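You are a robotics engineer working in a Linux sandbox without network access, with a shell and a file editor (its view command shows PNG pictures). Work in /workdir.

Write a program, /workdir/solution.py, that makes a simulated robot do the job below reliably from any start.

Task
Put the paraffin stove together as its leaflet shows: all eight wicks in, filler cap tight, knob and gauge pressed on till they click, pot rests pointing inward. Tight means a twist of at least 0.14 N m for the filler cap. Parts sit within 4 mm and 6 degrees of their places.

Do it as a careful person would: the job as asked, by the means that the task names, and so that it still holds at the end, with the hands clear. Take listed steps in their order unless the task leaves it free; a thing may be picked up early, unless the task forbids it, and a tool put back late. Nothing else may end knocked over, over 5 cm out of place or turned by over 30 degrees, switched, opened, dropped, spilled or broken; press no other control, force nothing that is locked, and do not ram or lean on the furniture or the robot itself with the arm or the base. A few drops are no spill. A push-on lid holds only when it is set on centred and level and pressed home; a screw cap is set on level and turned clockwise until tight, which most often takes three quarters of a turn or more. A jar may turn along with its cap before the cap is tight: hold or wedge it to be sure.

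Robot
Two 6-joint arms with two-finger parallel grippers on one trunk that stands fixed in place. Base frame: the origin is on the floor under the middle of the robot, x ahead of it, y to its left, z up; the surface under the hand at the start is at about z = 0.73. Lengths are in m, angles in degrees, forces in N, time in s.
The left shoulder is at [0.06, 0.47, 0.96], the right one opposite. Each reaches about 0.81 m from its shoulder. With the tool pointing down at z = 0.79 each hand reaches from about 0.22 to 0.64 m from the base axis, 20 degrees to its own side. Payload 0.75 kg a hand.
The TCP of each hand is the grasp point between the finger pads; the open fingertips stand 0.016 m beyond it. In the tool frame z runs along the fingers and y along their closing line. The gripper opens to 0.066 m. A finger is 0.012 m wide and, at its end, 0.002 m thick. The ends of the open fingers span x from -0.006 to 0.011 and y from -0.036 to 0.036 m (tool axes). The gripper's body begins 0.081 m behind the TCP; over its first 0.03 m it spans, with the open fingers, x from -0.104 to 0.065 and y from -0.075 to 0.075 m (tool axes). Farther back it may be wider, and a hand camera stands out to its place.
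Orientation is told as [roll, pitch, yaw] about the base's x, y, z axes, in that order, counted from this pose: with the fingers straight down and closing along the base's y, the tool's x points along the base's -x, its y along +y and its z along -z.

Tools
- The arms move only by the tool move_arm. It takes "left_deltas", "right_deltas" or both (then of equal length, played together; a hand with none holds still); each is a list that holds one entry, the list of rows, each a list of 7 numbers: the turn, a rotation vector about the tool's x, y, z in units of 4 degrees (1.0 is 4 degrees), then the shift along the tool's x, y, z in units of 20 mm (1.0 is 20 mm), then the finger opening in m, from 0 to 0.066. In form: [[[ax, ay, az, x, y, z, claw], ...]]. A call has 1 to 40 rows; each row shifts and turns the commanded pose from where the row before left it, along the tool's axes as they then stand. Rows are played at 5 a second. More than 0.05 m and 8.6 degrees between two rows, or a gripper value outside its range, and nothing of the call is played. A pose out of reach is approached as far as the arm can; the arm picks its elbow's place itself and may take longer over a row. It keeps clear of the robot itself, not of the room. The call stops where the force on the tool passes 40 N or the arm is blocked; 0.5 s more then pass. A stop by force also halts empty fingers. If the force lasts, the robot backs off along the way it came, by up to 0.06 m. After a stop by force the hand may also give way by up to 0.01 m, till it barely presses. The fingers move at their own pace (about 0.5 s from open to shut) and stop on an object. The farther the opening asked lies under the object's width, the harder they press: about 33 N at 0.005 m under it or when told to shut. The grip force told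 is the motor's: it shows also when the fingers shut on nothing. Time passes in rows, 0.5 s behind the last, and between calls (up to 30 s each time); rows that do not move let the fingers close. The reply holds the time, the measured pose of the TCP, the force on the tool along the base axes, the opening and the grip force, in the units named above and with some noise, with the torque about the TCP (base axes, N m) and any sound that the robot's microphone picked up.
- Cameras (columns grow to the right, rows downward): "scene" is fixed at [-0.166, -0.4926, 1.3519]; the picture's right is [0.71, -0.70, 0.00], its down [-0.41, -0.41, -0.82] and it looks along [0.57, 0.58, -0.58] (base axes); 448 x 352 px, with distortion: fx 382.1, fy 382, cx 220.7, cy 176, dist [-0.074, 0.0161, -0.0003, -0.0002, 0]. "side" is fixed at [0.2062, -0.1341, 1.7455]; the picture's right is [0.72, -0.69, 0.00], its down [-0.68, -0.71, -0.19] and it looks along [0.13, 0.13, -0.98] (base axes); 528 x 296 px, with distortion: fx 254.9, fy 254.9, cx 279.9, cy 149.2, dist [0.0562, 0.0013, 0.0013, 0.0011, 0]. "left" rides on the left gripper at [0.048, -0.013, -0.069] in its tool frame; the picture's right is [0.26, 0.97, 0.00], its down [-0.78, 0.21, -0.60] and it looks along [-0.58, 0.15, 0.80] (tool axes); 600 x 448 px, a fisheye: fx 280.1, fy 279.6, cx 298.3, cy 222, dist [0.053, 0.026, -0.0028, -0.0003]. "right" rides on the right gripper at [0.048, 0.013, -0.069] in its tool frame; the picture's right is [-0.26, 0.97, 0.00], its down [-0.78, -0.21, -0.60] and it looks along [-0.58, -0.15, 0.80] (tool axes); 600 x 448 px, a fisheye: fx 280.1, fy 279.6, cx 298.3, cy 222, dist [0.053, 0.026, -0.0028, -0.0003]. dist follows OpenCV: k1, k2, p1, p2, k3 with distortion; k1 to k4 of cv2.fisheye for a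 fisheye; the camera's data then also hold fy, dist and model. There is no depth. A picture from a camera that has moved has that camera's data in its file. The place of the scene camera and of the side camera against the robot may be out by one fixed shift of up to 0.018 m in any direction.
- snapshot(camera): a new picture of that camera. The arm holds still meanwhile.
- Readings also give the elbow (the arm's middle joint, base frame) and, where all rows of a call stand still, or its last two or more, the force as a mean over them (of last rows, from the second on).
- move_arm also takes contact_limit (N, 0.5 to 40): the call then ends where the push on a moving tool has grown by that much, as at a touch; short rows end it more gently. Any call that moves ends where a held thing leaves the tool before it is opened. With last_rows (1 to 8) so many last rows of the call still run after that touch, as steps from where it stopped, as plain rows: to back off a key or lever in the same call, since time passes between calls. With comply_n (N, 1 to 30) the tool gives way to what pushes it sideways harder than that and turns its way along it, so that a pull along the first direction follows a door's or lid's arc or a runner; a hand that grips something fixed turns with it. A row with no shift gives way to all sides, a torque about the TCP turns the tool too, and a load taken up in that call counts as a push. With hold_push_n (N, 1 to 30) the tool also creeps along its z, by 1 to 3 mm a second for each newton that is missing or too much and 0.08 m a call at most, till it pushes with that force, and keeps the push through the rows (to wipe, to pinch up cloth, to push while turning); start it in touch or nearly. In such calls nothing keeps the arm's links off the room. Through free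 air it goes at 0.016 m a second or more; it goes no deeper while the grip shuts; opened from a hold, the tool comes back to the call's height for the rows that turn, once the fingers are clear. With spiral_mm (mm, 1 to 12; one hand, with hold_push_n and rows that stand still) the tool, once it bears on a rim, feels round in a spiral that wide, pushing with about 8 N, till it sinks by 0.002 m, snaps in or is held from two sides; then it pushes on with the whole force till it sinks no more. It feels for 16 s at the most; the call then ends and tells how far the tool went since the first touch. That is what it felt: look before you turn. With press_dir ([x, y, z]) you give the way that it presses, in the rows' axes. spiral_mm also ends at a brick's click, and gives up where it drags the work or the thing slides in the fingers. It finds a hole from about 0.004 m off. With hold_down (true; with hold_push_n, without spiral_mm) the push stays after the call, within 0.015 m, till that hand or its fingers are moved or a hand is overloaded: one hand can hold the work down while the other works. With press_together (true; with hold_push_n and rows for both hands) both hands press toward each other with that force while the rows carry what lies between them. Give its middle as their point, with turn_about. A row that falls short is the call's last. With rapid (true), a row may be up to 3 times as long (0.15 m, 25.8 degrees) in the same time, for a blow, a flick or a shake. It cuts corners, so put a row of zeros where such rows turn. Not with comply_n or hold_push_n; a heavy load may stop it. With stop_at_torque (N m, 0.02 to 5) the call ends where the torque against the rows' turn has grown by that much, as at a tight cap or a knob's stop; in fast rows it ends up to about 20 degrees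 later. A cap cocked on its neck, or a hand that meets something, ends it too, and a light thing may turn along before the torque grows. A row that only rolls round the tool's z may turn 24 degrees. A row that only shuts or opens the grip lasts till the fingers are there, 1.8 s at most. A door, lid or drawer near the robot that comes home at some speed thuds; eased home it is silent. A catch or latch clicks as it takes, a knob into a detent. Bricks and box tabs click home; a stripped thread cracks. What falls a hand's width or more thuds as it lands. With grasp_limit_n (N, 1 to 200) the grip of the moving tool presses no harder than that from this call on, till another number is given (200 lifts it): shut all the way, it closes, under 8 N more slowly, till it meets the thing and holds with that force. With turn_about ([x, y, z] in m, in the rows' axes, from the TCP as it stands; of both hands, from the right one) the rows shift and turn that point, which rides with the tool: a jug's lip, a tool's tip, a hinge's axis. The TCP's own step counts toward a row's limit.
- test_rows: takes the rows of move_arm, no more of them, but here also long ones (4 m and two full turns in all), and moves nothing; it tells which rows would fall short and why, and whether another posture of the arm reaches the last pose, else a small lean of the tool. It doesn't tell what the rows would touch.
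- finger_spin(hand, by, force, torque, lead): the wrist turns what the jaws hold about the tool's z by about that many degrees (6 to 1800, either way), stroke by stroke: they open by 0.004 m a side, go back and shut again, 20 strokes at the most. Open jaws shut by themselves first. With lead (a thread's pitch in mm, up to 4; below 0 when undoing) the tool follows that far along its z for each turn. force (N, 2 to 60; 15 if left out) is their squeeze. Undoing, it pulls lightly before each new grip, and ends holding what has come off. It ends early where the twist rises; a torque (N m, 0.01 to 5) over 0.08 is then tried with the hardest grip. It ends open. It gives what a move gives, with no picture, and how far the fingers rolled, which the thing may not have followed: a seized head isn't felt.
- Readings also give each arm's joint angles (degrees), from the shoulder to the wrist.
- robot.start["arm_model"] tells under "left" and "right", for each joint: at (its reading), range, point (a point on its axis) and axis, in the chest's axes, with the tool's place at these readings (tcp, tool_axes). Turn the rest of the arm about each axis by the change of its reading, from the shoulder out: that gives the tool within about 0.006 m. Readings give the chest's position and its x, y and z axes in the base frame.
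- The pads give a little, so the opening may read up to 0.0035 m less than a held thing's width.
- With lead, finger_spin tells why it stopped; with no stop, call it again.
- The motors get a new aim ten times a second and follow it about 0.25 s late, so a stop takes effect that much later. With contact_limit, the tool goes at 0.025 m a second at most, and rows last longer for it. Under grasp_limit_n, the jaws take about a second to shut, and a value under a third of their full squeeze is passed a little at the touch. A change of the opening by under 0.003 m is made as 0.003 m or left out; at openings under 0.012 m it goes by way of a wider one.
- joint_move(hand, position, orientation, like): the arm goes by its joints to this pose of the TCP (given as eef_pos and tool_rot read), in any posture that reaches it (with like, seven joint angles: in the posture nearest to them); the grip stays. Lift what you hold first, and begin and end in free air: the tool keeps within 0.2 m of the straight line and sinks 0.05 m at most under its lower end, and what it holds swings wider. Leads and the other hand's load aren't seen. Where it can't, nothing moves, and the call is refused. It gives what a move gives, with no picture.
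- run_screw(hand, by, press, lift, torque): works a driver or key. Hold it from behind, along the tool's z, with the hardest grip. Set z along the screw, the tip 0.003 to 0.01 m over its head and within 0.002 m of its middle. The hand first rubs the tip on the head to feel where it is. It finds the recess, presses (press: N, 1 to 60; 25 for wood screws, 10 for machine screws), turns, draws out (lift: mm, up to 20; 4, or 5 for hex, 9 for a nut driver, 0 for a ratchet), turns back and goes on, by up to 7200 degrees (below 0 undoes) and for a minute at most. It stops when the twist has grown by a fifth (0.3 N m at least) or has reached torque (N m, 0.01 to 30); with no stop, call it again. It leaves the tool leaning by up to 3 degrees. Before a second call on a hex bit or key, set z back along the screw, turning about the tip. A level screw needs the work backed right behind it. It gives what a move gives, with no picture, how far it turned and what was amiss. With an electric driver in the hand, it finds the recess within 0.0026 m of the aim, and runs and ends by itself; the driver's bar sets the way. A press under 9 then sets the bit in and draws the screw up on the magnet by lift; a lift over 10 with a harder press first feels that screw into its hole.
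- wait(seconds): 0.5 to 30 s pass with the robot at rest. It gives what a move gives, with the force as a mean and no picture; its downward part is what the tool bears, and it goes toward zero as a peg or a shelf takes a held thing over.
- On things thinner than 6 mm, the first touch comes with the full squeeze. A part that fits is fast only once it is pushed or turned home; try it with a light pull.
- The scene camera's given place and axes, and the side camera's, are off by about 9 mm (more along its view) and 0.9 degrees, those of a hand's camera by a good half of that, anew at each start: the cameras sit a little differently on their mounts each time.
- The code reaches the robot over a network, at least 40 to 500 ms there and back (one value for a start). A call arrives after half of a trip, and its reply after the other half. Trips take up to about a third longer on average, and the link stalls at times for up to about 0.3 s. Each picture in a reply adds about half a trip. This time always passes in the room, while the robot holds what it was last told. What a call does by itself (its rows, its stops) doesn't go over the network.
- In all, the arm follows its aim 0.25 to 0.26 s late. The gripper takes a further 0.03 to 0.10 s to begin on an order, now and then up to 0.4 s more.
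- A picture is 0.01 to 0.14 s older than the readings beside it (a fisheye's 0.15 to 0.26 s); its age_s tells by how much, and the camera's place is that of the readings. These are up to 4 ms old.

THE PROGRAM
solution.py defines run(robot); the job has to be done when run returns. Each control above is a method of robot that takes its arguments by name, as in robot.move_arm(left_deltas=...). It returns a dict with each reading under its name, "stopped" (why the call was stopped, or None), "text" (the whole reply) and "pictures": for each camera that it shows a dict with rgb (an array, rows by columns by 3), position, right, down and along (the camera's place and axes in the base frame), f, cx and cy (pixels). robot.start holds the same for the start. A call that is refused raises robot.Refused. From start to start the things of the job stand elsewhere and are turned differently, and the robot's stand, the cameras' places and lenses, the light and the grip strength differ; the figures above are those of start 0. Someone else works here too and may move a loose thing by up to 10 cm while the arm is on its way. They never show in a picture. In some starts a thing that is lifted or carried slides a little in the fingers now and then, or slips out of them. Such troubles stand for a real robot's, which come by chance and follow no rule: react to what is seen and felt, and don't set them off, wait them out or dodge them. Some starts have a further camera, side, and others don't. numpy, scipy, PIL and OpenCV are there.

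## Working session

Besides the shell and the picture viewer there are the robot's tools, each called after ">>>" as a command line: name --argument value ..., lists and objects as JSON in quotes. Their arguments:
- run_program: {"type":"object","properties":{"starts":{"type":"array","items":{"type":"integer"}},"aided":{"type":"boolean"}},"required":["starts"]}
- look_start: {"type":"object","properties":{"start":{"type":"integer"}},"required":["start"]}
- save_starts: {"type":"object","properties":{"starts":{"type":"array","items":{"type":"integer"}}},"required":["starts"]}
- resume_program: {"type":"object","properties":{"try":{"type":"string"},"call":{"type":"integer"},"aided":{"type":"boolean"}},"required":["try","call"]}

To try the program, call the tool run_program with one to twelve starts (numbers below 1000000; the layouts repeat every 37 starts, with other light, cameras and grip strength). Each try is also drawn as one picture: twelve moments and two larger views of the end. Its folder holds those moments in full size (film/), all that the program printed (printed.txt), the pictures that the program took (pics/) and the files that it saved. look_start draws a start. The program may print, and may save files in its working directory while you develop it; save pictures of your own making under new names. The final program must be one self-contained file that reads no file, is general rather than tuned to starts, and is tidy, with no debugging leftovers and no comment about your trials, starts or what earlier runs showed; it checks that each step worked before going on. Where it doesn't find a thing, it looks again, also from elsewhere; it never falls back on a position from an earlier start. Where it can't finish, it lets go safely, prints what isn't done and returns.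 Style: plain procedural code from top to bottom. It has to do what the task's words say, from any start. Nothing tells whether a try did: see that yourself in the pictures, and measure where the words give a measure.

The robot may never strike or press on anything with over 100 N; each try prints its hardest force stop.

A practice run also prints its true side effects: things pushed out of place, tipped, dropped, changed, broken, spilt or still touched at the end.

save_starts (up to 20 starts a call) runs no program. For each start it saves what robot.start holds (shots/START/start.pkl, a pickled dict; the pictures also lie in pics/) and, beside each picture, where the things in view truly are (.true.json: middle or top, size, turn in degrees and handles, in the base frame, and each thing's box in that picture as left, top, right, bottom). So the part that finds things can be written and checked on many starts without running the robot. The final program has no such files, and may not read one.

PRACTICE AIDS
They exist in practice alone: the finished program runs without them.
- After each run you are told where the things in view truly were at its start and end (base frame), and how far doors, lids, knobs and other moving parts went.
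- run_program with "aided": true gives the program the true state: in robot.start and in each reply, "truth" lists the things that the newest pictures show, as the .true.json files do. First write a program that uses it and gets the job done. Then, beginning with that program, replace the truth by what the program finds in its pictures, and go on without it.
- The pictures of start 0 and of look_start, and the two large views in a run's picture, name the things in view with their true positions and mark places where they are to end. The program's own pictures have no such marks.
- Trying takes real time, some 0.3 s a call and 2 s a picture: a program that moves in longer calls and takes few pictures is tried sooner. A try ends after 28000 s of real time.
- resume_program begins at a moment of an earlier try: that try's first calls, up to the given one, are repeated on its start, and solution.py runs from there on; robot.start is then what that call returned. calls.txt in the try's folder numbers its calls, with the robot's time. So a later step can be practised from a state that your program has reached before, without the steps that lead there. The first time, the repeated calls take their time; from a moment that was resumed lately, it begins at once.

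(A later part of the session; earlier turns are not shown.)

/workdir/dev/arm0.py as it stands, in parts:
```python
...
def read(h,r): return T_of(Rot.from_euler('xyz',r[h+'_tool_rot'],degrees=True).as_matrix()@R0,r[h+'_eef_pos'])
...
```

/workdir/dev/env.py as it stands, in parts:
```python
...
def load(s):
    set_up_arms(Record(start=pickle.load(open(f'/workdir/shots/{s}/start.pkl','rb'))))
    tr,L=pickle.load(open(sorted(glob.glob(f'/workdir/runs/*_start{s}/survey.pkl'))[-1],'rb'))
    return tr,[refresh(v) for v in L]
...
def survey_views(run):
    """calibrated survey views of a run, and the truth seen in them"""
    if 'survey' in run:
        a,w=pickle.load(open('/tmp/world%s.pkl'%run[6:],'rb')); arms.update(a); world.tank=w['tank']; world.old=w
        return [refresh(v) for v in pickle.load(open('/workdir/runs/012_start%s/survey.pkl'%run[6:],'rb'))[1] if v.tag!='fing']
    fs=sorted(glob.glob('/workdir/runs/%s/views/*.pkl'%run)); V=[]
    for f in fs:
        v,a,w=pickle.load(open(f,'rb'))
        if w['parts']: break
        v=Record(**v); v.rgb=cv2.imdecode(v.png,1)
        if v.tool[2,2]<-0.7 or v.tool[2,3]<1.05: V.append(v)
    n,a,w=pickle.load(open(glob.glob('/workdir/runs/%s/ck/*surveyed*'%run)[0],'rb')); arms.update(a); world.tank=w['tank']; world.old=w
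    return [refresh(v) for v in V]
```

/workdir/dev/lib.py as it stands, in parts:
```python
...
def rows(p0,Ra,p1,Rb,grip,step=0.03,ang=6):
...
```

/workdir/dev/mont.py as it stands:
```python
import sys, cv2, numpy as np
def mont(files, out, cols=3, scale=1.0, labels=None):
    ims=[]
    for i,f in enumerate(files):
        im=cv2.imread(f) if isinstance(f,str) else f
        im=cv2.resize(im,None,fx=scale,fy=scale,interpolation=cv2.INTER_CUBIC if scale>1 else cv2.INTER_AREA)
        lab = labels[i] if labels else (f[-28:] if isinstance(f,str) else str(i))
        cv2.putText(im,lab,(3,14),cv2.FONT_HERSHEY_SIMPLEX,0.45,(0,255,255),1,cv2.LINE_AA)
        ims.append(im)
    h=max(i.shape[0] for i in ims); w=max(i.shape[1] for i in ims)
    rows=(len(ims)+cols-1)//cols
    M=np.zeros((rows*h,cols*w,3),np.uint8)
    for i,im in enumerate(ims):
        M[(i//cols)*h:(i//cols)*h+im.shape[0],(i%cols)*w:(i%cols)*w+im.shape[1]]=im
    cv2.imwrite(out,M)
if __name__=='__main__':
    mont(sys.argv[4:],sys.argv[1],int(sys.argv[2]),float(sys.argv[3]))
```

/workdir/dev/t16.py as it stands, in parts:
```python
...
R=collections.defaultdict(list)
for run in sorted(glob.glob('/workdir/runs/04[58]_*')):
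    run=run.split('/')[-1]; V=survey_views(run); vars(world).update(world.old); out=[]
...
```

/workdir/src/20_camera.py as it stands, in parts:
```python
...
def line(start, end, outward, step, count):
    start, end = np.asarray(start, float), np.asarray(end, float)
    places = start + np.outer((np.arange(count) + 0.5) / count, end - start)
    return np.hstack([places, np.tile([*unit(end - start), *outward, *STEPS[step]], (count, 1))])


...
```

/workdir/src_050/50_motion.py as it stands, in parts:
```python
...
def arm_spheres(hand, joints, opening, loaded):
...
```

```bash
cd /workdir; for s in 1005 1006 1007 1008 1009 1011; do echo "== $s"; grep "TROUBLE\|DROP\|STOP\| hop " runs/051_start$s/log.txt | sed 's/np.float64//g' | cut -c1-165; done | head -230
```

```text
== 1005
  59 hop flame spreader left cost 4.2 [0.    0.    0.019] lean 0 from [0.326 0.154] to [0.362 0.429] goal [0.362 0.429]
  76 hop knob left cost 4.0 [0.    0.    0.011] lean 0 from [0.367 0.051] to [0.462 0.389] goal [0.462 0.389]
 119 hop inner sleeve left cost 4.0 [0.    0.    0.058] lean 0 from [0.288 0.35 ] to [0.365 0.114] goal [0.365 0.114]
 125 DROP inner sleeve 3
 127 TROUBLE the left arm was stopped: dropped
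 163 hop inner sleeve left cost 4.5 [0.    0.    0.058] lean 10 from [0.296 0.31 ] to [0.364 0.114] goal [0.364 0.114]
 176 DROP inner sleeve 2
 178 TROUBLE the left arm was stopped: dropped
 230 hop inner sleeve left cost 8.0 [0.    0.    0.058] lean 40 from [0.349 0.245] to [0.364 0.114] goal [0.364 0.114]
 264 hop outer sleeve left cost 4.2 [0.    0.043 0.061] lean 0 from [0.392 0.307] to [0.365 0.114] goal [0.365 0.114]
 270 DROP outer sleeve 5
 272 TROUBLE the left arm was stopped: dropped
 308 hop outer sleeve left cost 4.4 [0.    0.043 0.061] lean 10 from [0.395 0.27 ] to [0.364 0.114] goal [0.364 0.114]
 340 hop heat shield left cost 4.0 [ 0.    -0.059  0.076] lean 0 from [0.574 0.331] to [0.365 0.114] goal [0.365 0.114]
 346 DROP heat shield 5
 348 TROUBLE the left arm was stopped: dropped
 384 hop heat shield left cost 4.0 [0.    0.059 0.076] lean 0 from [0.491 0.241] to [0.365 0.114] goal [0.365 0.114]
 417 hop pot rest left cost 9.1 [0.002 0.    0.134] lean 30 from [ 0.45  -0.084] to [0.352 0.197] goal [0.352 0.197]
 429 DROP pot rest 4
 431 TROUBLE the left arm was stopped: dropped
 471 hop pot rest right cost 11.3 [0.002 0.    0.134] lean 30 from [ 0.493 -0.081] to [0.376 0.03 ] goal [0.353 0.197]
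 522 hop pot rest left cost 5.8 [0.002 0.    0.134] lean 10 from [0.377 0.031] to [0.354 0.198] goal [0.354 0.198]
 581 hop pot rest right cost 10.4 [0.    0.    0.113] lean 68 from [ 0.535 -0.076] to [0.447 0.126] goal [0.447 0.126]
 638 hop pot rest right cost 8.6 [0.002 0.    0.134] lean 50 from [ 0.577 -0.074] to [0.281 0.104] goal [0.281 0.104]
 650 DROP pot rest 3
 652 TROUBLE the right arm was stopped: dropped
 694 hop pot rest left cost 19.0 [0.    0.    0.113] lean 52 from [ 0.518 -0.022] to [ 0.493 -0.08 ] goal [0.281 0.103]
 745 hop pot rest right cost 11.4 [0.002 0.    0.134] lean 10 from [ 0.493 -0.081] to [ 0.451 -0.085] goal [0.281 0.103]
 831 hop pot rest left cost 7.6 [0.002 0.    0.134] lean 50 from [ 0.449 -0.084] to [0.281 0.103] goal [0.281 0.103]
 884 hop pot rest right cost 0.9 [0.    0.003 0.04 ] lean 120 from [ 0.464 -0.055] to [ 0.279 -0.095] goal [ 0.279 -0.095]
 917 hop pot rest right cost 10.5 [0.    0.003 0.113] lean 68 from [ 0.277 -0.093] to [0.376 0.031] goal [0.376 0.031]
== 1006
  59 hop knob left cost 4.7 [0.    0.    0.011] lean 0 from [0.315 0.035] to [0.333 0.328] goal [0.333 0.328]
 102 hop inner sleeve left cost 4.3 [0.    0.    0.058] lean 10 from [0.422 0.162] to [0.393 0.029] goal [0.393 0.029]
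 108 DROP inner sleeve 4
 110 TROUBLE the left arm was stopped: dropped
 146 hop inner sleeve left cost 10.6 [0.    0.    0.058] lean 40 from [0.499 0.158] to [0.393 0.029] goal [0.393 0.029]
 161 TROUBLE the fingers missed the inner sleeve
 214 hop inner sleeve left cost 11.1 [0.    0.    0.058] lean 42 from [0.505 0.122] to [0.393 0.029] goal [0.393 0.029]
 227 TROUBLE the fingers missed the inner sleeve
 279 TROUBLE no hand can take the inner sleeve to its place
 353 TROUBLE no hand can take the inner sleeve to its place
 387 hop inner sleeve left cost 21.1 [0.    0.    0.058] lean 90 from [0.484 0.145] to [0.391 0.289] goal [0.394 0.028]
 400 TROUBLE the fingers missed the inner sleeve
 474 hop inner sleeve left cost 22.6 [0.    0.    0.058] lean 110 from [0.483 0.145] to [0.463 0.272] goal [0.394 0.028]
 499 hop inner sleeve left cost 7.0 [0.    0.    0.058] lean 42 from [0.465 0.271] to [0.394 0.028] goal [0.394 0.028]
 507 TROUBLE the inner sleeve is not where it was
 559 hop inner sleeve left cost 7.2 [0.    0.    0.058] lean 50 from [0.504 0.259] to [0.394 0.028] goal [0.394 0.028]
 592 hop outer sleeve left cost 4.0 [ 0.    -0.043  0.061] lean 0 from [0.322 0.266] to [0.395 0.028] goal [0.395 0.028]
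 598 DROP outer sleeve 3
 600 TROUBLE the left arm was stopped: dropped
 636 hop outer sleeve left cost 4.1 [0.    0.043 0.061] lean 0 from [0.347 0.256] to [0.394 0.028] goal [0.394 0.028]
 672 hop heat shield left cost 4.0 [0.    0.059 0.076] lean 0 from [0.426 0.385] to [0.392 0.028] goal [0.392 0.028]
 678 DROP heat shield 2
 680 TROUBLE the left arm was stopped: dropped
 716 hop heat shield left cost 4.1 [ 0.    -0.059  0.076] lean 0 from [0.418 0.384] to [0.391 0.028] goal [0.391 0.028]
 788 hop pot rest right cost 10.1 [0.002 0.    0.134] lean 10 from [ 0.504 -0.234] to [ 0.39  -0.056] goal [0.475 0.026]
 801    !!  STOP stopped in row 7 (right hand): the held thing left the tool; the commanded pose is now the measured one
 802 TROUBLE the right arm was stopped: stopped in row 7 (right hand): the held thing left the tool; the commanded pose is now the measured one
 838 hop pot rest right cost 10.6 [0.002 0.    0.134] lean 0 from [ 0.502 -0.235] to [ 0.39  -0.056] goal [0.475 0.027]
 850 DROP pot rest 4
 852 TROUBLE the right arm was stopped: dropped
 908 hop pot rest right cost 10.2 [0.002 0.    0.134] lean 10 from [ 0.543 -0.236] to [ 0.391 -0.056] goal [0.476 0.027]
 957 hop pot rest left cost 5.7 [0.002 0.    0.134] lean 30 from [ 0.392 -0.057] to [0.475 0.027] goal [0.475 0.027]
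1026 hop pot rest right cost 9.7 [0.002 0.    0.134] lean 30 from [ 0.587 -0.234] to [0.307 0.028] goal [0.391 0.112]
1080 hop pot rest left cost 4.0 [0.002 0.    0.134] lean 0 from [0.309 0.03 ] to [0.391 0.112] goal [0.391 0.112]
1093    !!  STOP stopped in row 8 (left hand): the held thing left the tool; the commanded pose is now the measured one
1094 TROUBLE the left arm was stopped: stopped in row 8 (left hand): the held thing left the tool; the commanded pose is now the measured one
1134 hop pot rest right cost 15.9 [0.    0.    0.113] lean 52 from [ 0.629 -0.235] to [ 0.587 -0.234] goal [0.391 0.112]
1146 DROP pot rest 4
1148 TROUBLE the right arm was stopped: dropped
1206 hop pot rest right cost 14.5 [0.    0.003 0.113] lean 90 from [ 0.406 -0.19 ] to [ 0.545 -0.234] goal [0.391 0.112]
1258 hop pot rest right cost 7.6 [0.002 0.    0.134] lean 40 from [ 0.544 -0.236] to [0.391 0.112] goal [0.391 0.112]
1363 hop pot rest left cost 4.0 [0.002 0.    0.134] lean 0 from [0.396 0.112] to [0.39  0.113] goal [0.39  0.113]
1418 hop pot rest right cost 13.7 [0.    0.003 0.113] lean 90 from [ 0.406 -0.191] to [ 0.386 -0.056] goal [0.306 0.032]
1425 TROUBLE the pot rest is not where it was
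1459 hop pot rest left cost 4.1 [0.002 0.    0.134] lean 0 from [0.31  0.031] to [0.307 0.028] goal [0.307 0.028]
1512 hop pot rest right cost 8.7 [0.    0.003 0.113] lean 90 from [ 0.406 -0.191] to [ 0.389 -0.056] goal [ 0.389 -0.056]
1519 TROUBLE the pot rest is not where it was
1553 hop pot rest right cost 7.4 [0.002 0.    0.134] lean 20 from [0.199 0.044] to [ 0.391 -0.056] goal [ 0.391 -0.056]
1559 TROUBLE the pot rest is not where it was
1611 hop pot rest right cost 10.4 [0.002 0.    0.134] lean 20 from [0.199 0.044] to [ 0.391 -0.056] goal [ 0.391 -0.056]
1617 TROUBLE the pot rest is not where it was
1669 hop pot rest right cost 11.3 [0.002 0.    0.134] lean 30 from [0.199 0.044] to [ 0.502 -0.235] goal [ 0.391 -0.056]
1675 TROUBLE the pot rest is not where it was
1734 TROUBLE no hand gets at the fallen pot rest
1775 TROUBLE no hand can take the pot rest to its place
1834 hop pot rest right cost 9.2 [0.    0.    0.113] lean 60 from [0.422 0.061] to [ 0.391 -0.056] goal [ 0.391 -0.056]
1841 TROUBLE the pot rest is not where it was
1897 TROUBLE no hand gets at the fallen pot rest
== 1007
  59 hop cap left cost 4.0 [0.    0.    0.009] lean 0 from [0.371 0.079] to [0.387 0.316] goal [0.387 0.316]
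  77 hop gauge left cost 4.8 [0.    0.    0.011] lean 10 from [0.286 0.03 ] to [0.317 0.366] goal [0.317 0.366]
 120 hop inner sleeve left cost 4.1 [0.    0.    0.058] lean 0 from [0.298 0.28 ] to [0.404 0.052] goal [0.404 0.052]
 122 TROUBLE the inner sleeve is not where it was
 158 hop inner sleeve left cost 4.5 [0.    0.    0.058] lean 10 from [0.267 0.241] to [0.403 0.053] goal [0.403 0.053]
 165 DROP inner sleeve 2
 167 TROUBLE the left arm was stopped: dropped
 219 hop inner sleeve left cost 4.9 [0.    0.    0.058] lean 10 from [0.275 0.231] to [0.403 0.052] goal [0.403 0.052]
 232 DROP inner sleeve 2
 234 TROUBLE the left arm was stopped: dropped
 286 hop inner sleeve left cost 6.2 [0.    0.    0.058] lean 40 from [0.289 0.226] to [0.403 0.052] goal [0.403 0.052]
 317 hop outer sleeve left cost 4.4 [0.    0.043 0.061] lean 0 from [0.456 0.222] to [0.404 0.053] goal [0.404 0.053]
 323 DROP outer sleeve 4
 325 TROUBLE the left arm was stopped: dropped
 361 hop outer sleeve left cost 4.4 [0.    0.043 0.061] lean 10 from [0.467 0.201] to [0.403 0.052] goal [0.403 0.052]
 393 hop heat shield left cost 4.0 [ 0.    -0.059  0.076] lean 0 from [0.6   0.228] to [0.404 0.052] goal [0.404 0.052]
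 399 DROP heat shield 5
 401 TROUBLE the left arm was stopped: dropped
 437 hop heat shield left cost 4.0 [0.    0.059 0.076] lean 0 from [0.497 0.214] to [0.403 0.052] goal [0.403 0.052]
 466 hop pot rest right cost 10.1 [0.002 0.    0.134] lean 10 from [ 0.491 -0.256] to [ 0.396 -0.031] goal [0.487 0.045]
 479 DROP pot rest 4
 481 TROUBLE the right arm was stopped: dropped
 521 hop pot rest right cost 11.7 [0.002 0.    0.134] lean 40 from [ 0.532 -0.243] to [0.319 0.06 ] goal [0.411 0.137]
 588 hop pot rest left cost 4.1 [0.002 0.    0.134] lean 0 from [0.321 0.06 ] to [0.411 0.136] goal [0.411 0.136]
 641 hop pot rest right cost 10.9 [0.002 0.    0.134] lean 20 from [ 0.571 -0.231] to [ 0.396 -0.031] goal [0.487 0.045]
 694 hop pot rest left cost 5.4 [0.002 0.    0.134] lean 30 from [ 0.396 -0.032] to [0.487 0.044] goal [0.487 0.044]
 707 DROP pot rest 4
 709 TROUBLE the left arm was stopped: dropped
 749 hop pot rest right cost 18.4 [0.    0.    0.113] lean 68 from [ 0.61  -0.222] to [0.488 0.047] goal [0.32  0.061]
 802 hop pot rest left cost 6.7 [0.002 0.    0.134] lean 20 from [0.487 0.045] to [0.32  0.062] goal [0.32  0.062]
 869 hop pot rest right cost 0.6 [-0.003  0.     0.04 ] lean 165 from [ 0.214 -0.062] to [ 0.414 -0.179] goal [ 0.414 -0.179]
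 876 TROUBLE the pot rest is not where it was
 917 hop pot rest right cost 9.4 [0.    0.003 0.113] lean 105 from [ 0.444 -0.177] to [0.488 0.047] goal [0.488 0.047]
 924 TROUBLE the pot rest is not where it was
 982 hop pot rest right cost 12.8 [0.    0.003 0.113] lean 105 from [ 0.445 -0.177] to [0.488 0.047] goal [0.488 0.047]
 988 TROUBLE the pot rest is not where it was
1046 hop pot rest right cost 15.8 [0.    0.003 0.113] lean 105 from [ 0.444 -0.177] to [0.486 0.047] goal [0.486 0.047]
1052 TROUBLE the pot rest is not where it was
1110 hop pot rest right cost 17.3 [0.    0.003 0.075] lean 90 from [ 0.446 -0.177] to [ 0.492 -0.256] goal [0.488 0.047]
1116 TROUBLE the pot rest is not where it was
1158 hop pot rest right cost 11.6 [0.002 0.    0.134] lean 10 from [ 0.222 -0.226] to [ 0.397 -0.03 ] goal [0.488 0.047]
1164 TROUBLE the pot rest is not where it was
1214 hop pot rest right cost 12.5 [0.002 0.    0.134] lean 0 from [ 0.22  -0.002] to [ 0.531 -0.243] goal [0.488 0.047]
1220 TROUBLE the pot rest is not where it was
1270 hop pot rest right cost 12.9 [0.002 0.    0.134] lean 10 from [ 0.22  -0.002] to [ 0.531 -0.243] goal [0.486 0.047]
1276 TROUBLE the pot rest is not where it was
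== 1008
  59 hop heat shield left cost 5.8 [ 0.    -0.059  0.076] lean 20 from [0.637 0.121] to [0.467 0.272] goal [0.467 0.272]
  65 DROP heat shield 3
  67 TROUBLE the left arm was stopped: dropped
 103 hop outer sleeve left cost 4.0 [ 0.    -0.043  0.061] lean 0 from [0.485 0.122] to [0.477 0.252] goal [0.477 0.252]
 110 DROP outer sleeve 2
 112 TROUBLE the left arm was stopped: dropped
 164 hop outer sleeve left cost 4.0 [0.    0.043 0.061] lean 0 from [0.484 0.143] to [0.477 0.252] goal [0.477 0.252]
 178    !!  STOP stopped in row 6 (left hand): the held thing left the tool; the commanded pose is now the measured one
 179 TROUBLE the left arm was stopped: stopped in row 6 (left hand): the held thing left the tool; the commanded pose is now the measured one
 231 hop flame spreader left cost 4.0 [0.    0.    0.019] lean 0 from [0.37  0.019] to [0.337 0.272] goal [0.337 0.272]
 249 hop cap left cost 4.0 [0.    0.    0.009] lean 0 from [0.314 0.138] to [0.427 0.302] goal [0.427 0.302]
 266 hop knob right cost 4.1 [0.    0.    0.011] lean 0 from [ 0.415 -0.095] to [ 0.317 -0.278] goal [ 0.317 -0.278]
 350 hop inner sleeve left cost 4.3 [0.    0.    0.058] lean 10 from [0.374 0.173] to [0.388 0.024] goal [0.388 0.024]
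 356 DROP inner sleeve 3
 358 TROUBLE the left arm was stopped: dropped
 394 hop inner sleeve left cost 4.4 [0.    0.    0.058] lean 0 from [0.395 0.172] to [0.388 0.024] goal [0.388 0.024]
 408 DROP inner sleeve 5
 410 TROUBLE the left arm was stopped: dropped
 462 hop inner sleeve left cost 4.8 [0.    0.    0.058] lean 20 from [0.394 0.171] to [0.388 0.024] goal [0.388 0.024]
 494 hop outer sleeve left cost 4.5 [0.    0.043 0.061] lean 10 from [0.493 0.205] to [0.389 0.024] goal [0.389 0.024]
 525 hop heat shield left cost 4.3 [ 0.    -0.059  0.076] lean 10 from [0.609 0.166] to [0.388 0.024] goal [0.388 0.024]
 552 hop pot rest right cost 11.2 [0.002 0.    0.134] lean 30 from [ 0.514 -0.306] to [0.307 0.043] goal [0.407 0.107]
 565 DROP pot rest 4
 567 TROUBLE the right arm was stopped: dropped
 607 hop pot rest right cost 11.3 [0.002 0.    0.134] lean 0 from [ 0.556 -0.313] to [ 0.556 -0.312] goal [0.408 0.106]
 659 hop pot rest right cost 6.8 [0.002 0.    0.134] lean 40 from [ 0.554 -0.31 ] to [0.408 0.106] goal [0.408 0.106]
 708 hop pot rest right cost 8.8 [0.    0.    0.113] lean 52 from [ 0.598 -0.317] to [0.47  0.005] goal [0.47  0.005]
 761 hop pot rest right cost 7.4 [0.002 0.    0.134] lean 40 from [ 0.64  -0.323] to [0.307 0.043] goal [0.307 0.043]
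 773 DROP pot rest 2
 775 TROUBLE the right arm was stopped: dropped
 817 hop pot rest right cost 16.6 [0.    0.    0.113] lean 105 from [ 0.61  -0.299] to [ 0.514 -0.308] goal [0.307 0.043]
 890 hop pot rest right cost 7.3 [0.002 0.    0.134] lean 30 from [ 0.516 -0.311] to [0.307 0.043] goal [0.307 0.043]
 952 hop pot rest right cost 3.6 [-0.003  0.     0.012] lean 90 from [ 0.47  -0.104] to [ 0.312 -0.278] goal [ 0.312 -0.278]
 962 TROUBLE the fingers did not get to the pot rest
1004 hop pot rest right cost 0.5 [ 0.025 -0.003  0.143] lean 90 from [ 0.47  -0.105] to [ 0.478 -0.081] goal [ 0.478 -0.081]
1015 TROUBLE the fingers missed the pot rest
1073 hop pot rest right cost 6.5 [-0.003  0.     0.012] lean 90 from [ 0.47  -0.105] to [ 0.311 -0.278] goal [ 0.311 -0.278]
1084 TROUBLE the fingers missed the pot rest
1142 hop pot rest right cost 11.5 [ 0.    -0.003  0.113] lean 90 from [ 0.488 -0.251] to [ 0.556 -0.312] goal [ 0.37  -0.058]
1207 hop pot rest right cost 4.2 [0.002 0.    0.134] lean 0 from [ 0.555 -0.315] to [ 0.37  -0.058] goal [ 0.37  -0.058]
== 1009
  59 hop cap left cost 4.1 [0.    0.    0.009] lean 0 from [0.393 0.115] to [0.397 0.35 ] goal [0.397 0.35 ]
  76 hop knob right cost 4.8 [0.    0.    0.011] lean 10 from [0.333 0.069] to [ 0.317 -0.15 ] goal [ 0.317 -0.15 ]
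  94 hop gauge left cost 4.3 [0.    0.    0.011] lean 10 from [ 0.384 -0.024] to [0.507 0.33 ] goal [0.507 0.33 ]
 154 hop inner sleeve left cost 4.2 [0.    0.    0.058] lean 0 from [0.326 0.276] to [0.397 0.039] goal [0.397 0.039]
 160 DROP inner sleeve 4
 162 TROUBLE the left arm was stopped: dropped
 198 hop inner sleeve left cost 6.2 [0.    0.    0.058] lean 40 from [0.337 0.25 ] to [0.397 0.038] goal [0.397 0.038]
 208    !!  STOP stopped in row 6 (left hand): the force on the tool passed its limit at 44 N (the readings are from after the stop); the commanded pose is now the m
 209 TROUBLE the left arm was stopped: stopped in row 6 (left hand): the force on the tool passed its limit at 44 N (the readings are from after the stop); the comma
 261 hop inner sleeve left cost 6.4 [0.    0.    0.058] lean 42 from [0.337 0.249] to [0.397 0.038] goal [0.397 0.038]
 292 hop outer sleeve left cost 4.3 [0.    0.043 0.061] lean 0 from [0.44  0.245] to [0.396 0.038] goal [0.396 0.038]
 298 DROP outer sleeve 2
 300 TROUBLE the left arm was stopped: dropped
 336 hop outer sleeve left cost 4.4 [0.    0.043 0.061] lean 10 from [0.445 0.237] to [0.396 0.038] goal [0.396 0.038]
 368 hop heat shield left cost 4.0 [0.    0.059 0.076] lean 0 from [0.629 0.288] to [0.397 0.039] goal [0.397 0.039]
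 374 DROP heat shield 4
 376 TROUBLE the left arm was stopped: dropped
 412 hop heat shield left cost 4.0 [ 0.    -0.059  0.076] lean 0 from [0.588 0.245] to [0.397 0.038] goal [0.397 0.038]
 441 hop pot rest right cost 9.3 [0.002 0.    0.134] lean 20 from [ 0.525 -0.235] to [0.313 0.032] goal [0.39  0.123]
 454 DROP pot rest 3
 456 TROUBLE the right arm was stopped: dropped
 496 hop pot rest right cost 9.5 [0.    0.    0.113] lean 52 from [ 0.567 -0.231] to [0.48  0.045] goal [0.48  0.045]
 548 hop pot rest right cost 11.4 [0.002 0.    0.134] lean 40 from [ 0.608 -0.227] to [0.313 0.033] goal [0.39  0.123]
 602 hop pot rest left cost 4.1 [0.002 0.    0.134] lean 0 from [0.312 0.031] to [0.39  0.122] goal [0.39  0.122]
 655 hop pot rest right cost 14.7 [0.    0.    0.113] lean 52 from [ 0.649 -0.224] to [ 0.403 -0.045] goal [0.313 0.032]
 668 DROP pot rest 3
 670 TROUBLE the right arm was stopped: dropped
 706 TROUBLE no hand gets at the fallen pot rest
 756 TROUBLE no hand gets at the fallen pot rest
 806 TROUBLE no hand gets at the fallen pot rest
 858 TROUBLE no hand gets at the fallen pot rest
 894 TROUBLE no hand gets at the fallen pot rest
 944 TROUBLE no hand gets at the fallen pot rest
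 994 TROUBLE no hand gets at the fallen pot rest
== 1011
  59 hop flame spreader left cost 4.1 [0.    0.    0.019] lean 0 from [0.314 0.196] to [0.379 0.432] goal [0.379 0.432]
  76 hop cap left cost 4.4 [0.    0.    0.009] lean 0 from [0.297 0.095] to [0.309 0.282] goal [0.309 0.282]
  93 hop gauge left cost 4.0 [0.    0.    0.011] lean 0 from [0.362 0.072] to [0.469 0.412] goal [0.469 0.412]
 137 hop inner sleeve left cost 4.1 [0.    0.    0.058] lean 0 from [0.292 0.37 ] to [0.358 0.111] goal [0.358 0.111]
 143 DROP inner sleeve 3
 145 TROUBLE the left arm was stopped: dropped
 181 hop inner sleeve left cost 4.6 [0.    0.    0.058] lean 10 from [0.302 0.328] to [0.358 0.111] goal [0.358 0.111]
 194 DROP inner sleeve 3
 196 TROUBLE the left arm was stopped: dropped
 248 hop inner sleeve left cost 6.3 [0.    0.    0.058] lean 40 from [0.297 0.332] to [0.358 0.111] goal [0.358 0.111]
 279 hop outer sleeve left cost 4.2 [0.    0.043 0.061] lean 0 from [0.421 0.315] to [0.358 0.111] goal [0.358 0.111]
 285 DROP outer sleeve 2
 287 TROUBLE the left arm was stopped: dropped
 323 hop outer sleeve left cost 4.2 [ 0.    -0.043  0.061] lean 0 from [0.42  0.337] to [0.358 0.111] goal [0.358 0.111]
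 358 hop heat shield left cost 4.0 [ 0.    -0.059  0.076] lean 0 from [0.586 0.337] to [0.358 0.111] goal [0.358 0.111]
```

```bash
cd /workdir && awk '$1>=198 && $1<=214' runs/051_start1009/log.txt | cut -c1-200; ls runs/051_start1009 runs/051_start1009/film; ls runs/051_start1009/views | awk -F. '$1>=195 && $1<=215' | tr '\n' ' '
```

```text
        2.46177775]), array([-2.40230581, -0.73470286, -1.3665082 ]))
 198    anchor right [-0.015  0.337  0.657  0.061 -0.088 -0.077]
 198 hop inner sleeve left cost 6.2 [0.    0.    0.058] lean 40 from [0.337 0.25 ] to [0.397 0.038] goal [0.397 0.038]
 205    part inner sleeve 0.75/172 [ 0.425  0.844 -0.002 -0.351  0.46   0.032] truth-est [ 6.1 -1.2  0.7] tilt 90
 207    part inner sleeve 0.71/225 [ 0.103  0.064 -0.     0.637 -0.3   -0.233] truth-est [ 5.7 -0.9  1.4] tilt 90
 208    !!  STOP stopped in row 6 (left hand): the force on the tool passed its limit at 44 N (the readings are from after the stop); the commanded pose is now the measured one
 209    anchor left [-0.031  0.048 -0.048 -0.207  0.09   0.025]
 209 TROUBLE the left arm was stopped: stopped in row 6 (left hand): the force on the tool passed its limit at 44 N (the readings are from after the stop); the commanded pose is now the measured one
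 210    anchor left [-0.001 -0.009  0.022  0.007 -0.006 -0.014]
 214    anchor right [-0.028 -0.007  0.004 -0.     0.003 -0.028]
runs/051_start1009:
calls.txt
ck
film
film.png
log.txt
pics
printed.txt
show
solution.py
states.pkl
texts.txt
views

runs/051_start1009/film:
00_0s.png
01_61s.png
02_115s.png
03_207s.png
04_335s.png
05_534s.png
06_816s.png
07_1008s.png
08_1266s.png
09_1565s.png
10_1970s.png
11_2330s.png
0196.pkl 0201.pkl 0203.pkl 0205.pkl 0207.pkl 
```

View /workdir/runs/051_start1009/film.png

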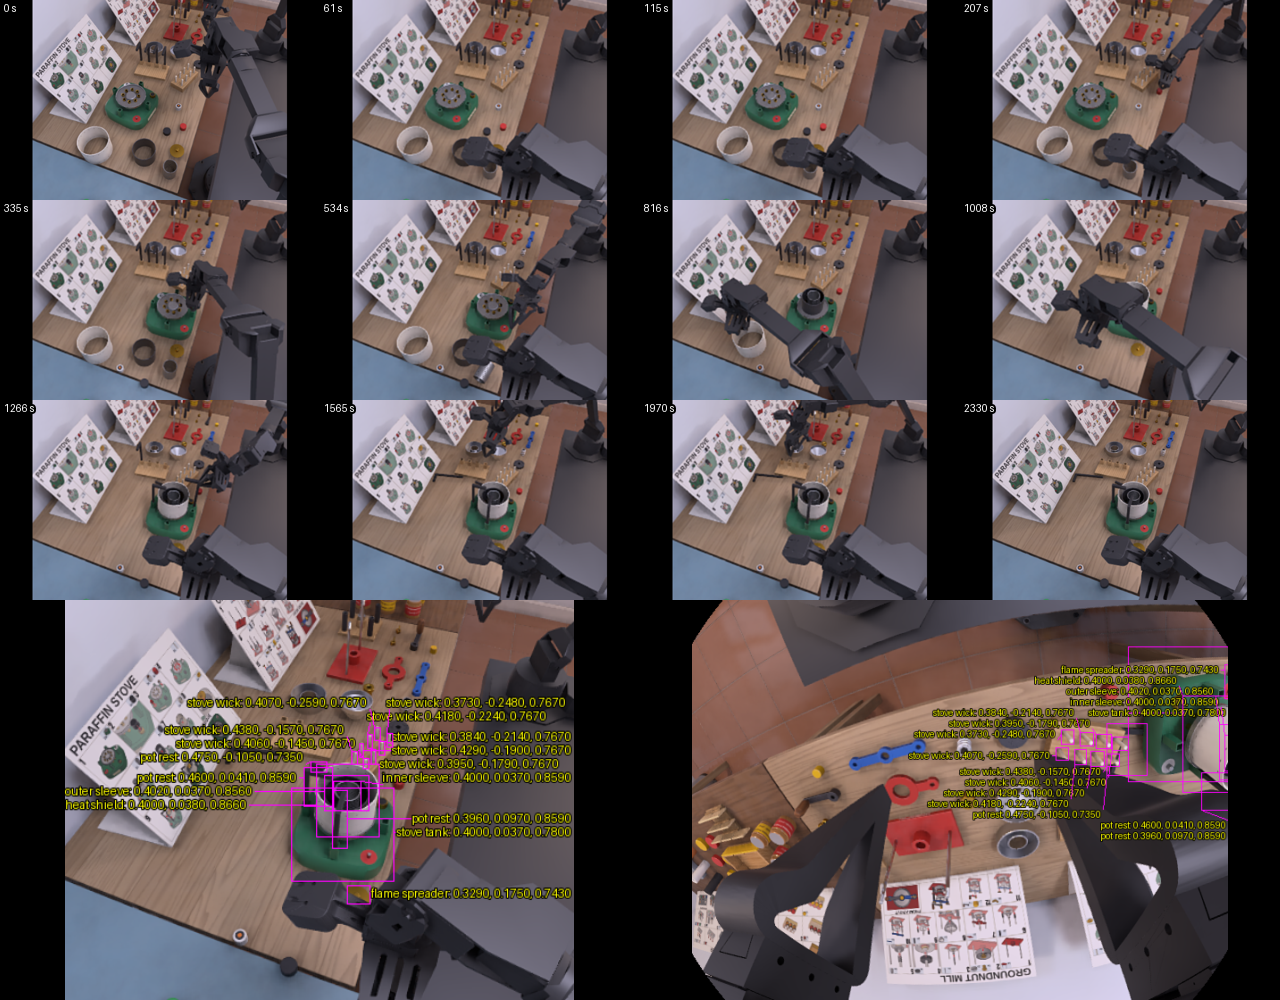

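View /workdir/runs/051_start1008/film.png

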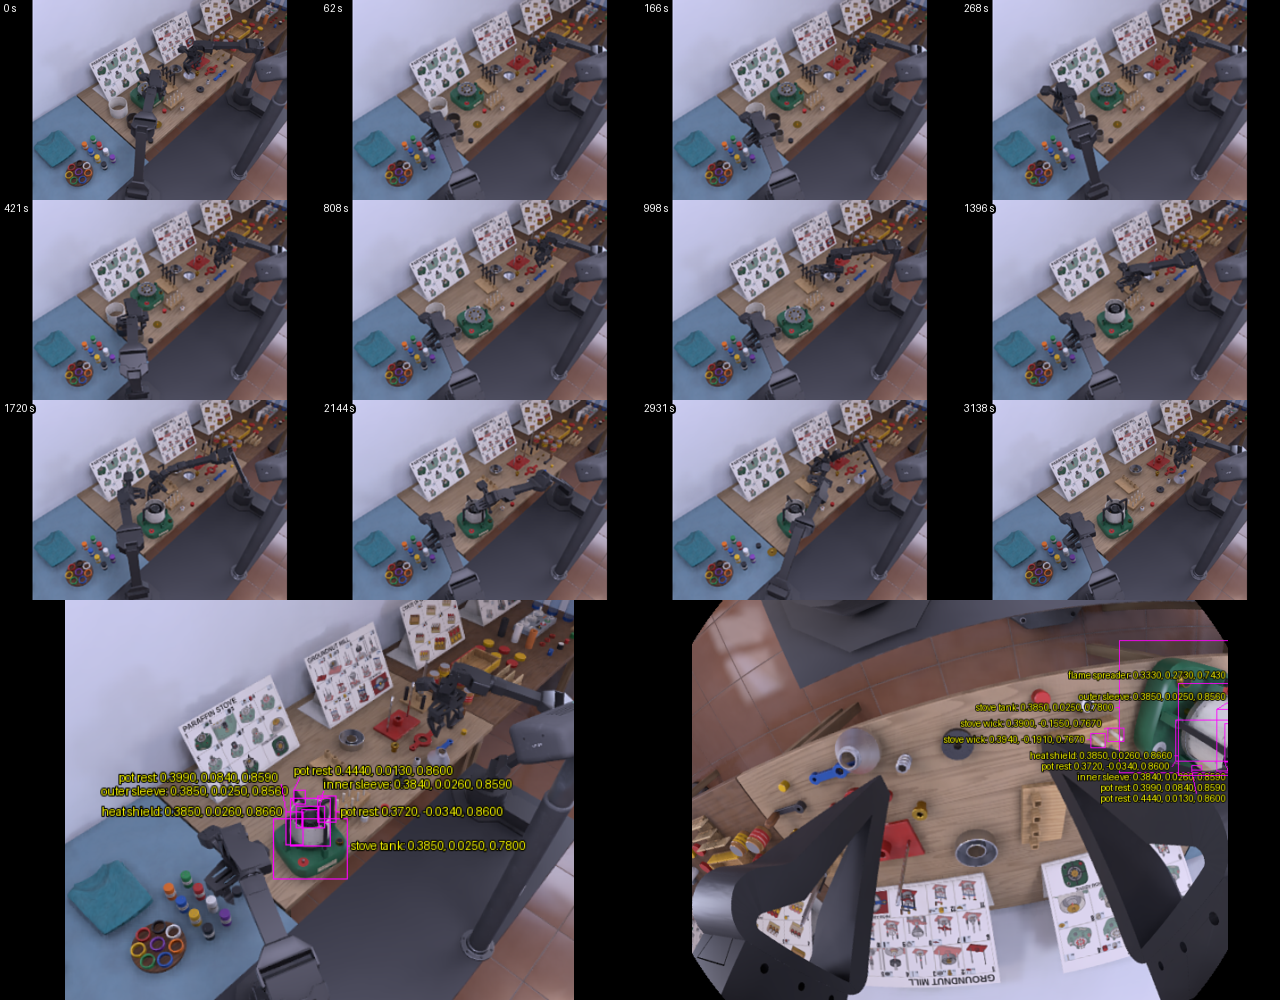

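```bash
cd /workdir && cat > dev/t20.py <<'E'
# lowest points of the arms outside the job's area
import sys; exec(open('/workdir/dev/env.py').read())
import os
for run in sorted(glob.glob('/workdir/runs/'+sys.argv[1])):
    f=open(run+'/states.pkl','rb'); rows=[]
    while True:
        try: k,a,w=pickle.load(f)
        except EOFError: break
        arms.update(a); vars(world).update(w)
        if not world.parts or 'low' not in w: continue
        for h in HANDS:
            S=arm_spheres(h,arms[h].joints,arms[h].width,True); S=S[S[:,0]+S[:,3]>0.24]
            for side,m in (('R',S[:,1]-S[:,3]<world.low[1]-0.03),('L',S[:,1]+S[:,3]>world.high[1]+0.1)):
                if m.any():
                    i=(S[m,2]-S[m,3]).argmin(); rows.append((side,S[m][i,2]-S[m][i,3]-TABLE,k,h,S[m][i]))
    print(os.path.basename(run),'area',world.low,world.high)
    for side in 'RL':
        R=sorted([r for r in rows if r[0]==side],key=lambda r:r[1]); seen=[]
        for r in R:
            if r[1]<float(sys.argv[2]) and all(abs(r[2]-k)>12 for k in seen): seen.append(r[2]); print('   ',side,'%.3f'%r[1],r[2],r[3],np.round(r[4],3))
E
python3 dev/t20.py '051_start100[89]' 0.12; python3 dev/t20.py '050_*' 0.12
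```

```text
051_start1008 area [ 0.3  -0.33] [0.7 0.2]
    R 0.029 882 right [ 0.51 -0.56  0.8   0.04]
    R 0.042 869 right [ 0.5  -0.51  0.81  0.04]
    R 0.053 1199 right [ 0.53 -0.45  0.81  0.02]
    R 0.057 850 right [ 0.5  -0.51  0.83  0.04]
    R 0.082 1186 right [ 0.54 -0.41  0.84  0.02]
    R 0.082 1172 right [ 0.54 -0.41  0.84  0.02]
    R 0.085 837 right [ 0.49 -0.51  0.86  0.04]
    R 0.112 1156 right [ 0.54 -0.41  0.87  0.02]
    L -0.002 245 left [0.34 0.3  0.73 0.  ]
    L 0.000 262 left [0.41 0.3  0.73 0.  ]
051_start1009 area [ 0.3  -0.26] [0.69 0.35]
    L 0.018 274 left [0.38 0.45 0.78 0.03]
    L 0.054 211 left [0.39 0.47 0.81 0.03]
050_start68 area [ 0.27 -0.21] [0.65 0.36]
    R 0.084 398 right [ 0.43 -0.24  0.81  0.  ]
    R 0.086 479 right [ 0.46 -0.24  0.82  0.  ]
    R 0.089 441 right [ 0.39 -0.25  0.84  0.02]
    R 0.103 520 right [ 0.4  -0.23  0.86  0.02]
    L 0.098 72 left [0.36 0.46 0.83 0.  ]
    L 0.099 257 left [0.52 0.45 0.84 0.01]
    L 0.102 124 left [0.49 0.45 0.84 0.01]
    L 0.110 781 left [0.41 0.46 0.85 0.01]
050_start69 area [ 0.25 -0.24] [0.63 0.29]
    R 0.081 408 right [ 0.31 -0.27  0.81  0.  ]
    R 0.086 484 right [ 0.34 -0.27  0.82  0.  ]
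    R 0.092 447 right [ 0.32 -0.28  0.85  0.02]
    L -0.000 199 left [0.54 0.39 0.73 0.  ]
    L 0.025 742 left [0.54 0.39 0.76 0.  ]
    L 0.052 321 left [0.29 0.39 0.78 0.  ]
    L 0.054 106 left [0.29 0.39 0.78 0.  ]
    L 0.062 88 left [0.37 0.4  0.82 0.02]
    L 0.101 234 left [0.38 0.38 0.84 0.01]
    L 0.110 71 left [0.52 0.38 0.85 0.01]
    L 0.111 787 left [0.48 0.39 0.85 0.01]
050_start70 area [ 0.3  -0.11] [0.7  0.45]
    L -0.001 123 left [0.46 0.55 0.73 0.  ]
    L 0.007 259 left [0.45 0.56 0.74 0.  ]
    L 0.102 105 left [0.39 0.56 0.84 0.01]
    L 0.102 303 left [0.39 0.56 0.84 0.01]
    L 0.111 71 left [0.56 0.55 0.85 0.01]
    L 0.111 1302 left [0.56 0.55 0.85 0.01]
050_start71 area [ 0.24 -0.16] [0.74 0.49]
050_start72 area [ 0.24 -0.28] [0.67 0.26]
    R 0.090 314 right [ 0.28 -0.32  0.82  0.  ]
    R 0.102 355 right [ 0.3  -0.32  0.86  0.02]
    R 0.105 402 right [ 0.32 -0.35  0.86  0.02]
    R 0.115 481 right [ 0.31 -0.3   0.87  0.02]
    L 0.015 107 left [0.37 0.36 0.74 0.  ]
    L 0.028 241 left [0.34 0.36 0.76 0.  ]
    L 0.078 72 left [0.32 0.35 0.83 0.02]
    L 0.111 746 left [0.29 0.35 0.85 0.01]
050_start73 area [ 0.27 -0.21] [0.62 0.43]
    R 0.049 228 right [ 0.27 -0.24  0.78  0.  ]
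    R 0.080 91 right [ 0.3  -0.24  0.81  0.  ]
    R 0.118 408 right [ 0.4  -0.24  0.85  0.  ]
050_start74 area [ 0.26 -0.3 ] [0.64 0.28]
    R 0.108 368 right [ 0.27 -0.32  0.86  0.02]
    L 0.000 146 left [0.28 0.38 0.73 0.  ]
    L 0.007 328 left [0.3  0.38 0.74 0.  ]
    L 0.068 129 left [0.36 0.38 0.82 0.02]
    L 0.101 208 left [0.37 0.38 0.84 0.01]
050_start75 area [ 0.29 -0.28] [0.75 0.3 ]
    R 0.053 252 right [ 0.5  -0.31  0.78  0.  ]
    R 0.102 336 right [ 0.38 -0.33  0.86  0.02]
050_start77 area [ 0.26 -0.25] [0.66 0.3 ]
    L 0.033 106 left [0.39 0.4  0.76 0.  ]
    L 0.038 241 left [0.39 0.41 0.77 0.  ]
    L 0.080 686 left [0.29 0.4  0.81 0.  ]
    L 0.084 72 left [0.29 0.41 0.81 0.  ]
    L 0.101 89 left [0.55 0.4  0.84 0.01]
    L 0.101 154 left [0.52 0.41 0.84 0.01]
050_start78 area [ 0.26 -0.33] [0.65 0.28]
    R 0.040 228 right [ 0.55 -0.36  0.77  0.  ]
    R 0.115 382 right [ 0.38 -0.36  0.84  0.  ]
    L 0.054 621 left [0.38 0.38 0.78 0.  ]
    L 0.056 89 left [0.41 0.38 0.79 0.  ]
    L 0.111 72 left [0.31 0.38 0.85 0.01]
    L 0.111 695 left [0.33 0.38 0.85 0.01]
050_start79 area [ 0.24 -0.21] [0.67 0.37]
    R 0.088 386 right [ 0.35 -0.27  0.84  0.02]
    R 0.089 352 right [ 0.34 -0.26  0.84  0.02]
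    R 0.092 460 right [ 0.36 -0.22  0.85  0.02]
050_start80 area [ 0.26 -0.17] [0.63 0.39]
    R 0.047 212 right [ 0.58 -0.2   0.78  0.  ]
    L 0.111 688 left [0.4  0.49 0.85 0.01]
    L 0.112 72 left [0.4  0.49 0.85 0.01]
```

```bash
cd /workdir && python3 - <<'E'
import glob,json,numpy as np,collections
job=('stove','sleeve','shield','spreader','pot rest','filler','wick knob','gauge')
R=collections.defaultdict(list)
for d in sorted(glob.glob('shots/*')):
    T={}
    for f in glob.glob(d+'/**/*.true.json',recursive=True):
        j=json.load(open(f)); j=j if isinstance(j,list) else j.get('things',j)
        for t in j:
            c=t.get('centre') or t.get('middle') or t.get('top'); T[(t['name'],tuple(np.round(c,3)))]=t
    J=[(n,c,t) for (n,c),t in T.items() if any(k in n for k in job)]
    lo=min(c[1]-(0.03 if 'rest' in n else 0.004 if n=='stove wick' else 0.015) for n,c,t in J); hi=max(c[1]+max(t['size'][:2])/2 for n,c,t in J if 'tank' not in n)
    for (n,c),t in T.items():
        if not any(k in n for k in job): R[n].append((c[0],c[1]-lo if c[1]<0 else c[1]-hi,c[2]-0.73,*t['size']))
for n,v in R.items():
    v=np.array(v); print(n,len(v),'x',v[:,0].min().round(2),v[:,0].max().round(2),'dy',v[:,1].min().round(3),v[:,1].max().round(3),'z',v[0,2].round(3),'size',v[0,3:])
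E
```

```text
(no output)
```

```bash
cd /workdir && cp runs/051_start1008/film/00_0s.png v/a.png && python3 -c "
import cv2
a=cv2.imread('v/a.png'); print(a.shape); cv2.imwrite('v/m.jpg',cv2.resize(a,None,fx=2.6,fy=2.6,interpolation=cv2.INTER_CUBIC))"
```

```text
(400, 640, 3)
```

View /workdir/v/m.jpg

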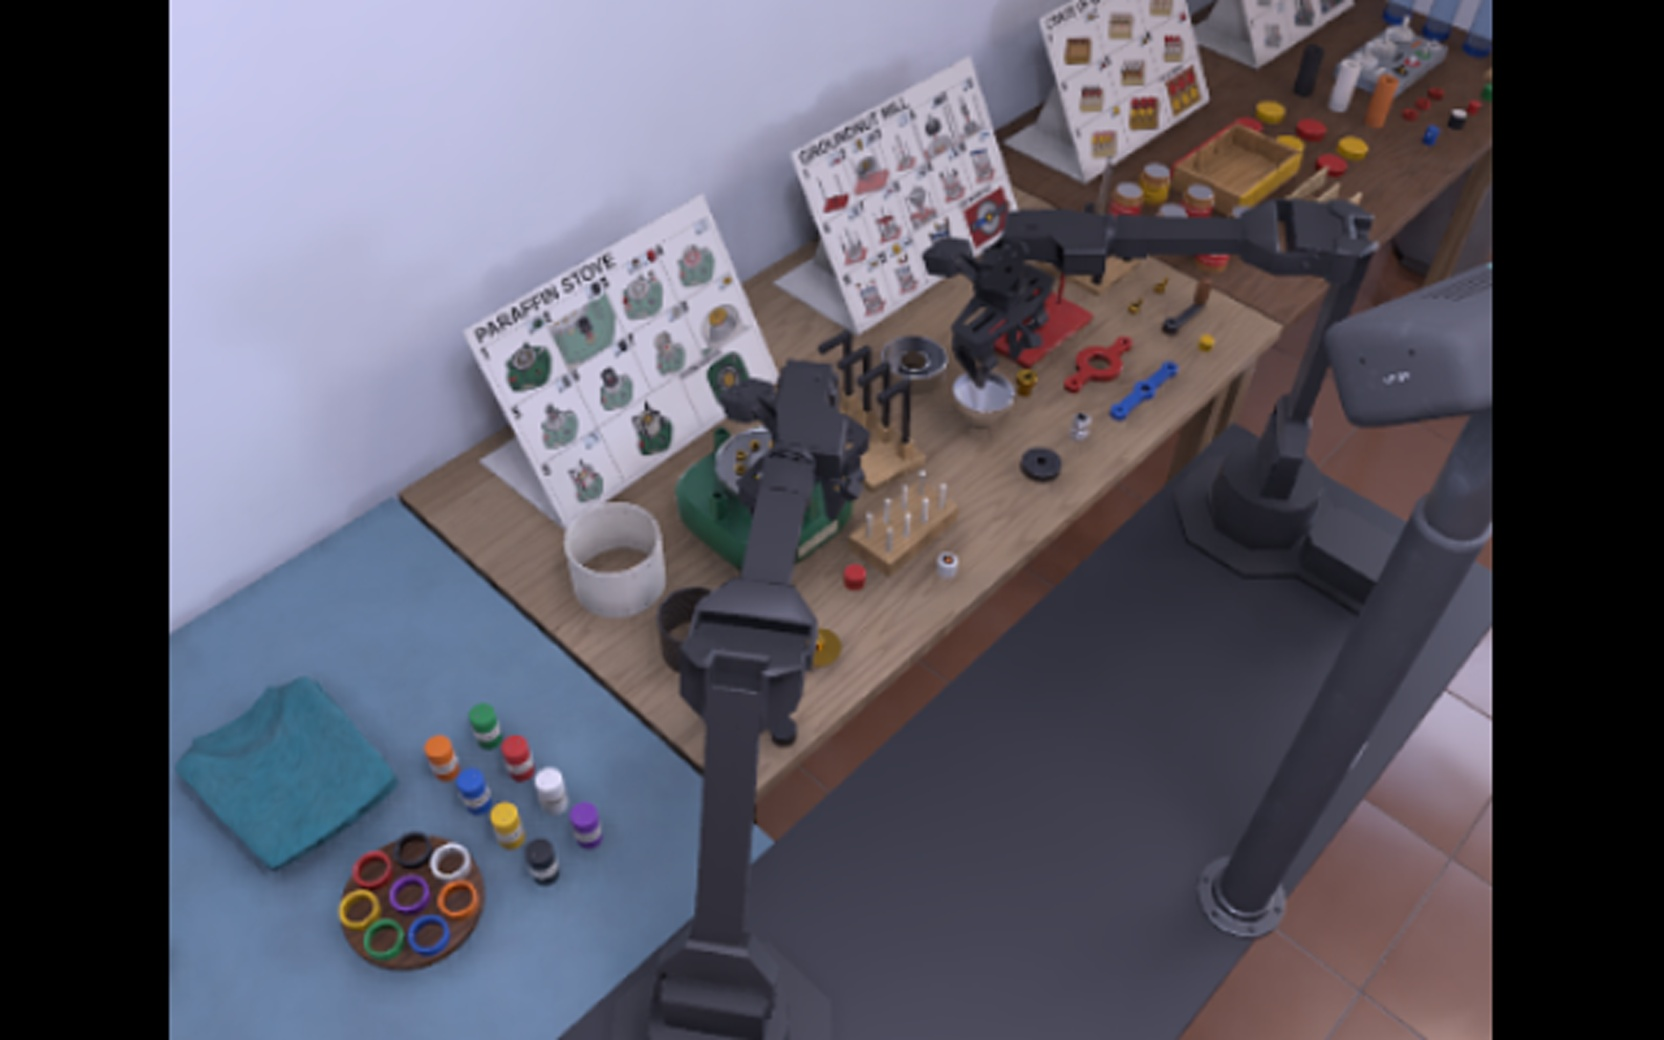

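```bash
cd /workdir && cat dev/t2.py | head -40; ls dev/worlds | head -30; python3 - <<'E'
exec(open('/workdir/dev/env.py').read())
import os
ims=[]
for run in sorted(glob.glob('/workdir/runs/04[58]_*')+glob.glob('/workdir/runs/05[01]_*')):
    n,a,w=pickle.load(open(glob.glob(run+'/ck/*surveyed*')[0],'rb')); S=w['spots']
    im=np.full((150,200,3),60,np.uint8)
    for x,y,r in S:
        u,v=int((w['high'][1]+0.25-y)*500),int((0.8-x)*250)
        if u<195: cv2.rectangle(im,(u,v),(u+4,v+2),(0,0,255) if r==0 else (200,200,200),-1)
    cv2.line(im,(125,0),(125,150),(255,0,0)); cv2.putText(im,run.split('start')[-1],(2,10),0,0.4,(0,255,255)); ims.append(im)
ims+=[ims[0]*0]*(-len(ims)%8)
cv2.imwrite('v/m.jpg',np.vstack([np.hstack(ims[i:i+8]) for i in range(0,len(ims),8)]))
E
```

```text
exec(open('/workdir/dev/env.py').read())
import os
rng=np.random.default_rng(int(os.environ.get('SEED',0)))
def hop(part,way):
    print(' %s:%s%.0f/%d%s'%(part.kind[:2],way.hand[0],way.cost,np.degrees(np.arccos(-way.hold.tool[2,2])),'' if way.station is way.goal else '>'),end='')
    s=way.station; part.pose=s.pose; part.hole=s if s.depth else None
    if not s.depth: part.pose=shifted(part.pose,*rng.normal(0,0.002,2))
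    return True
def pull_tank(shift):
    plan=plan_pull(shift)
    if plan.cost==np.inf: raise Trouble('no hold on tank')
    hand,hold=plan.hand,plan.hold; print(' P%s%d'%(hand[0],np.degrees(np.arccos(-hold.tool[2,2])).round()),end='')
    d=world.tank[:2,:3]@(hold.point*[1,1,0]); yaw=0.5*wrap(heading(shift)-heading(d),180)*min(length(shift)/0.085,1)+rng.normal(0,2)
    move_tank(shifted(world.tank,*shift+rng.normal(0,0.004,2))@pose(turn('z',yaw),hold.point*[1,1,0])@pose(place=-hold.point*[1,1,0]))
def screw_cap(part): plan_screwing(); return True
def survey(): pass
def anchor(hand): pass
MISHAPS=0; world.robot=Record(Refused=Trouble)
for s in map(int,sys.argv[1:]):
    a,w=pickle.load(open(f'/workdir/dev/worlds/{s}.pkl','rb')); arms.update(a); vars(world).update(w); world.wanted=None; [setattr(p,"fallen",False) for p in world.parts]
    t0=time.time(); print(s,world.tank[:2,3],end='')
    try: assemble()
    except Trouble as e: print(' !!!',e,end='')
    print(' ->',world.tank[:2,3],'(%.0fs)'%(time.time()-t0),flush=True)
0.pkl
1.pkl
10.pkl
11.pkl
12.pkl
13.pkl
14.pkl
15.pkl
16.pkl
17.pkl
18.pkl
19.pkl
2.pkl
20.pkl
21.pkl
22.pkl
23.pkl
3.pkl
4.pkl
5.pkl
6.pkl
7.pkl
8.pkl
9.pkl
```

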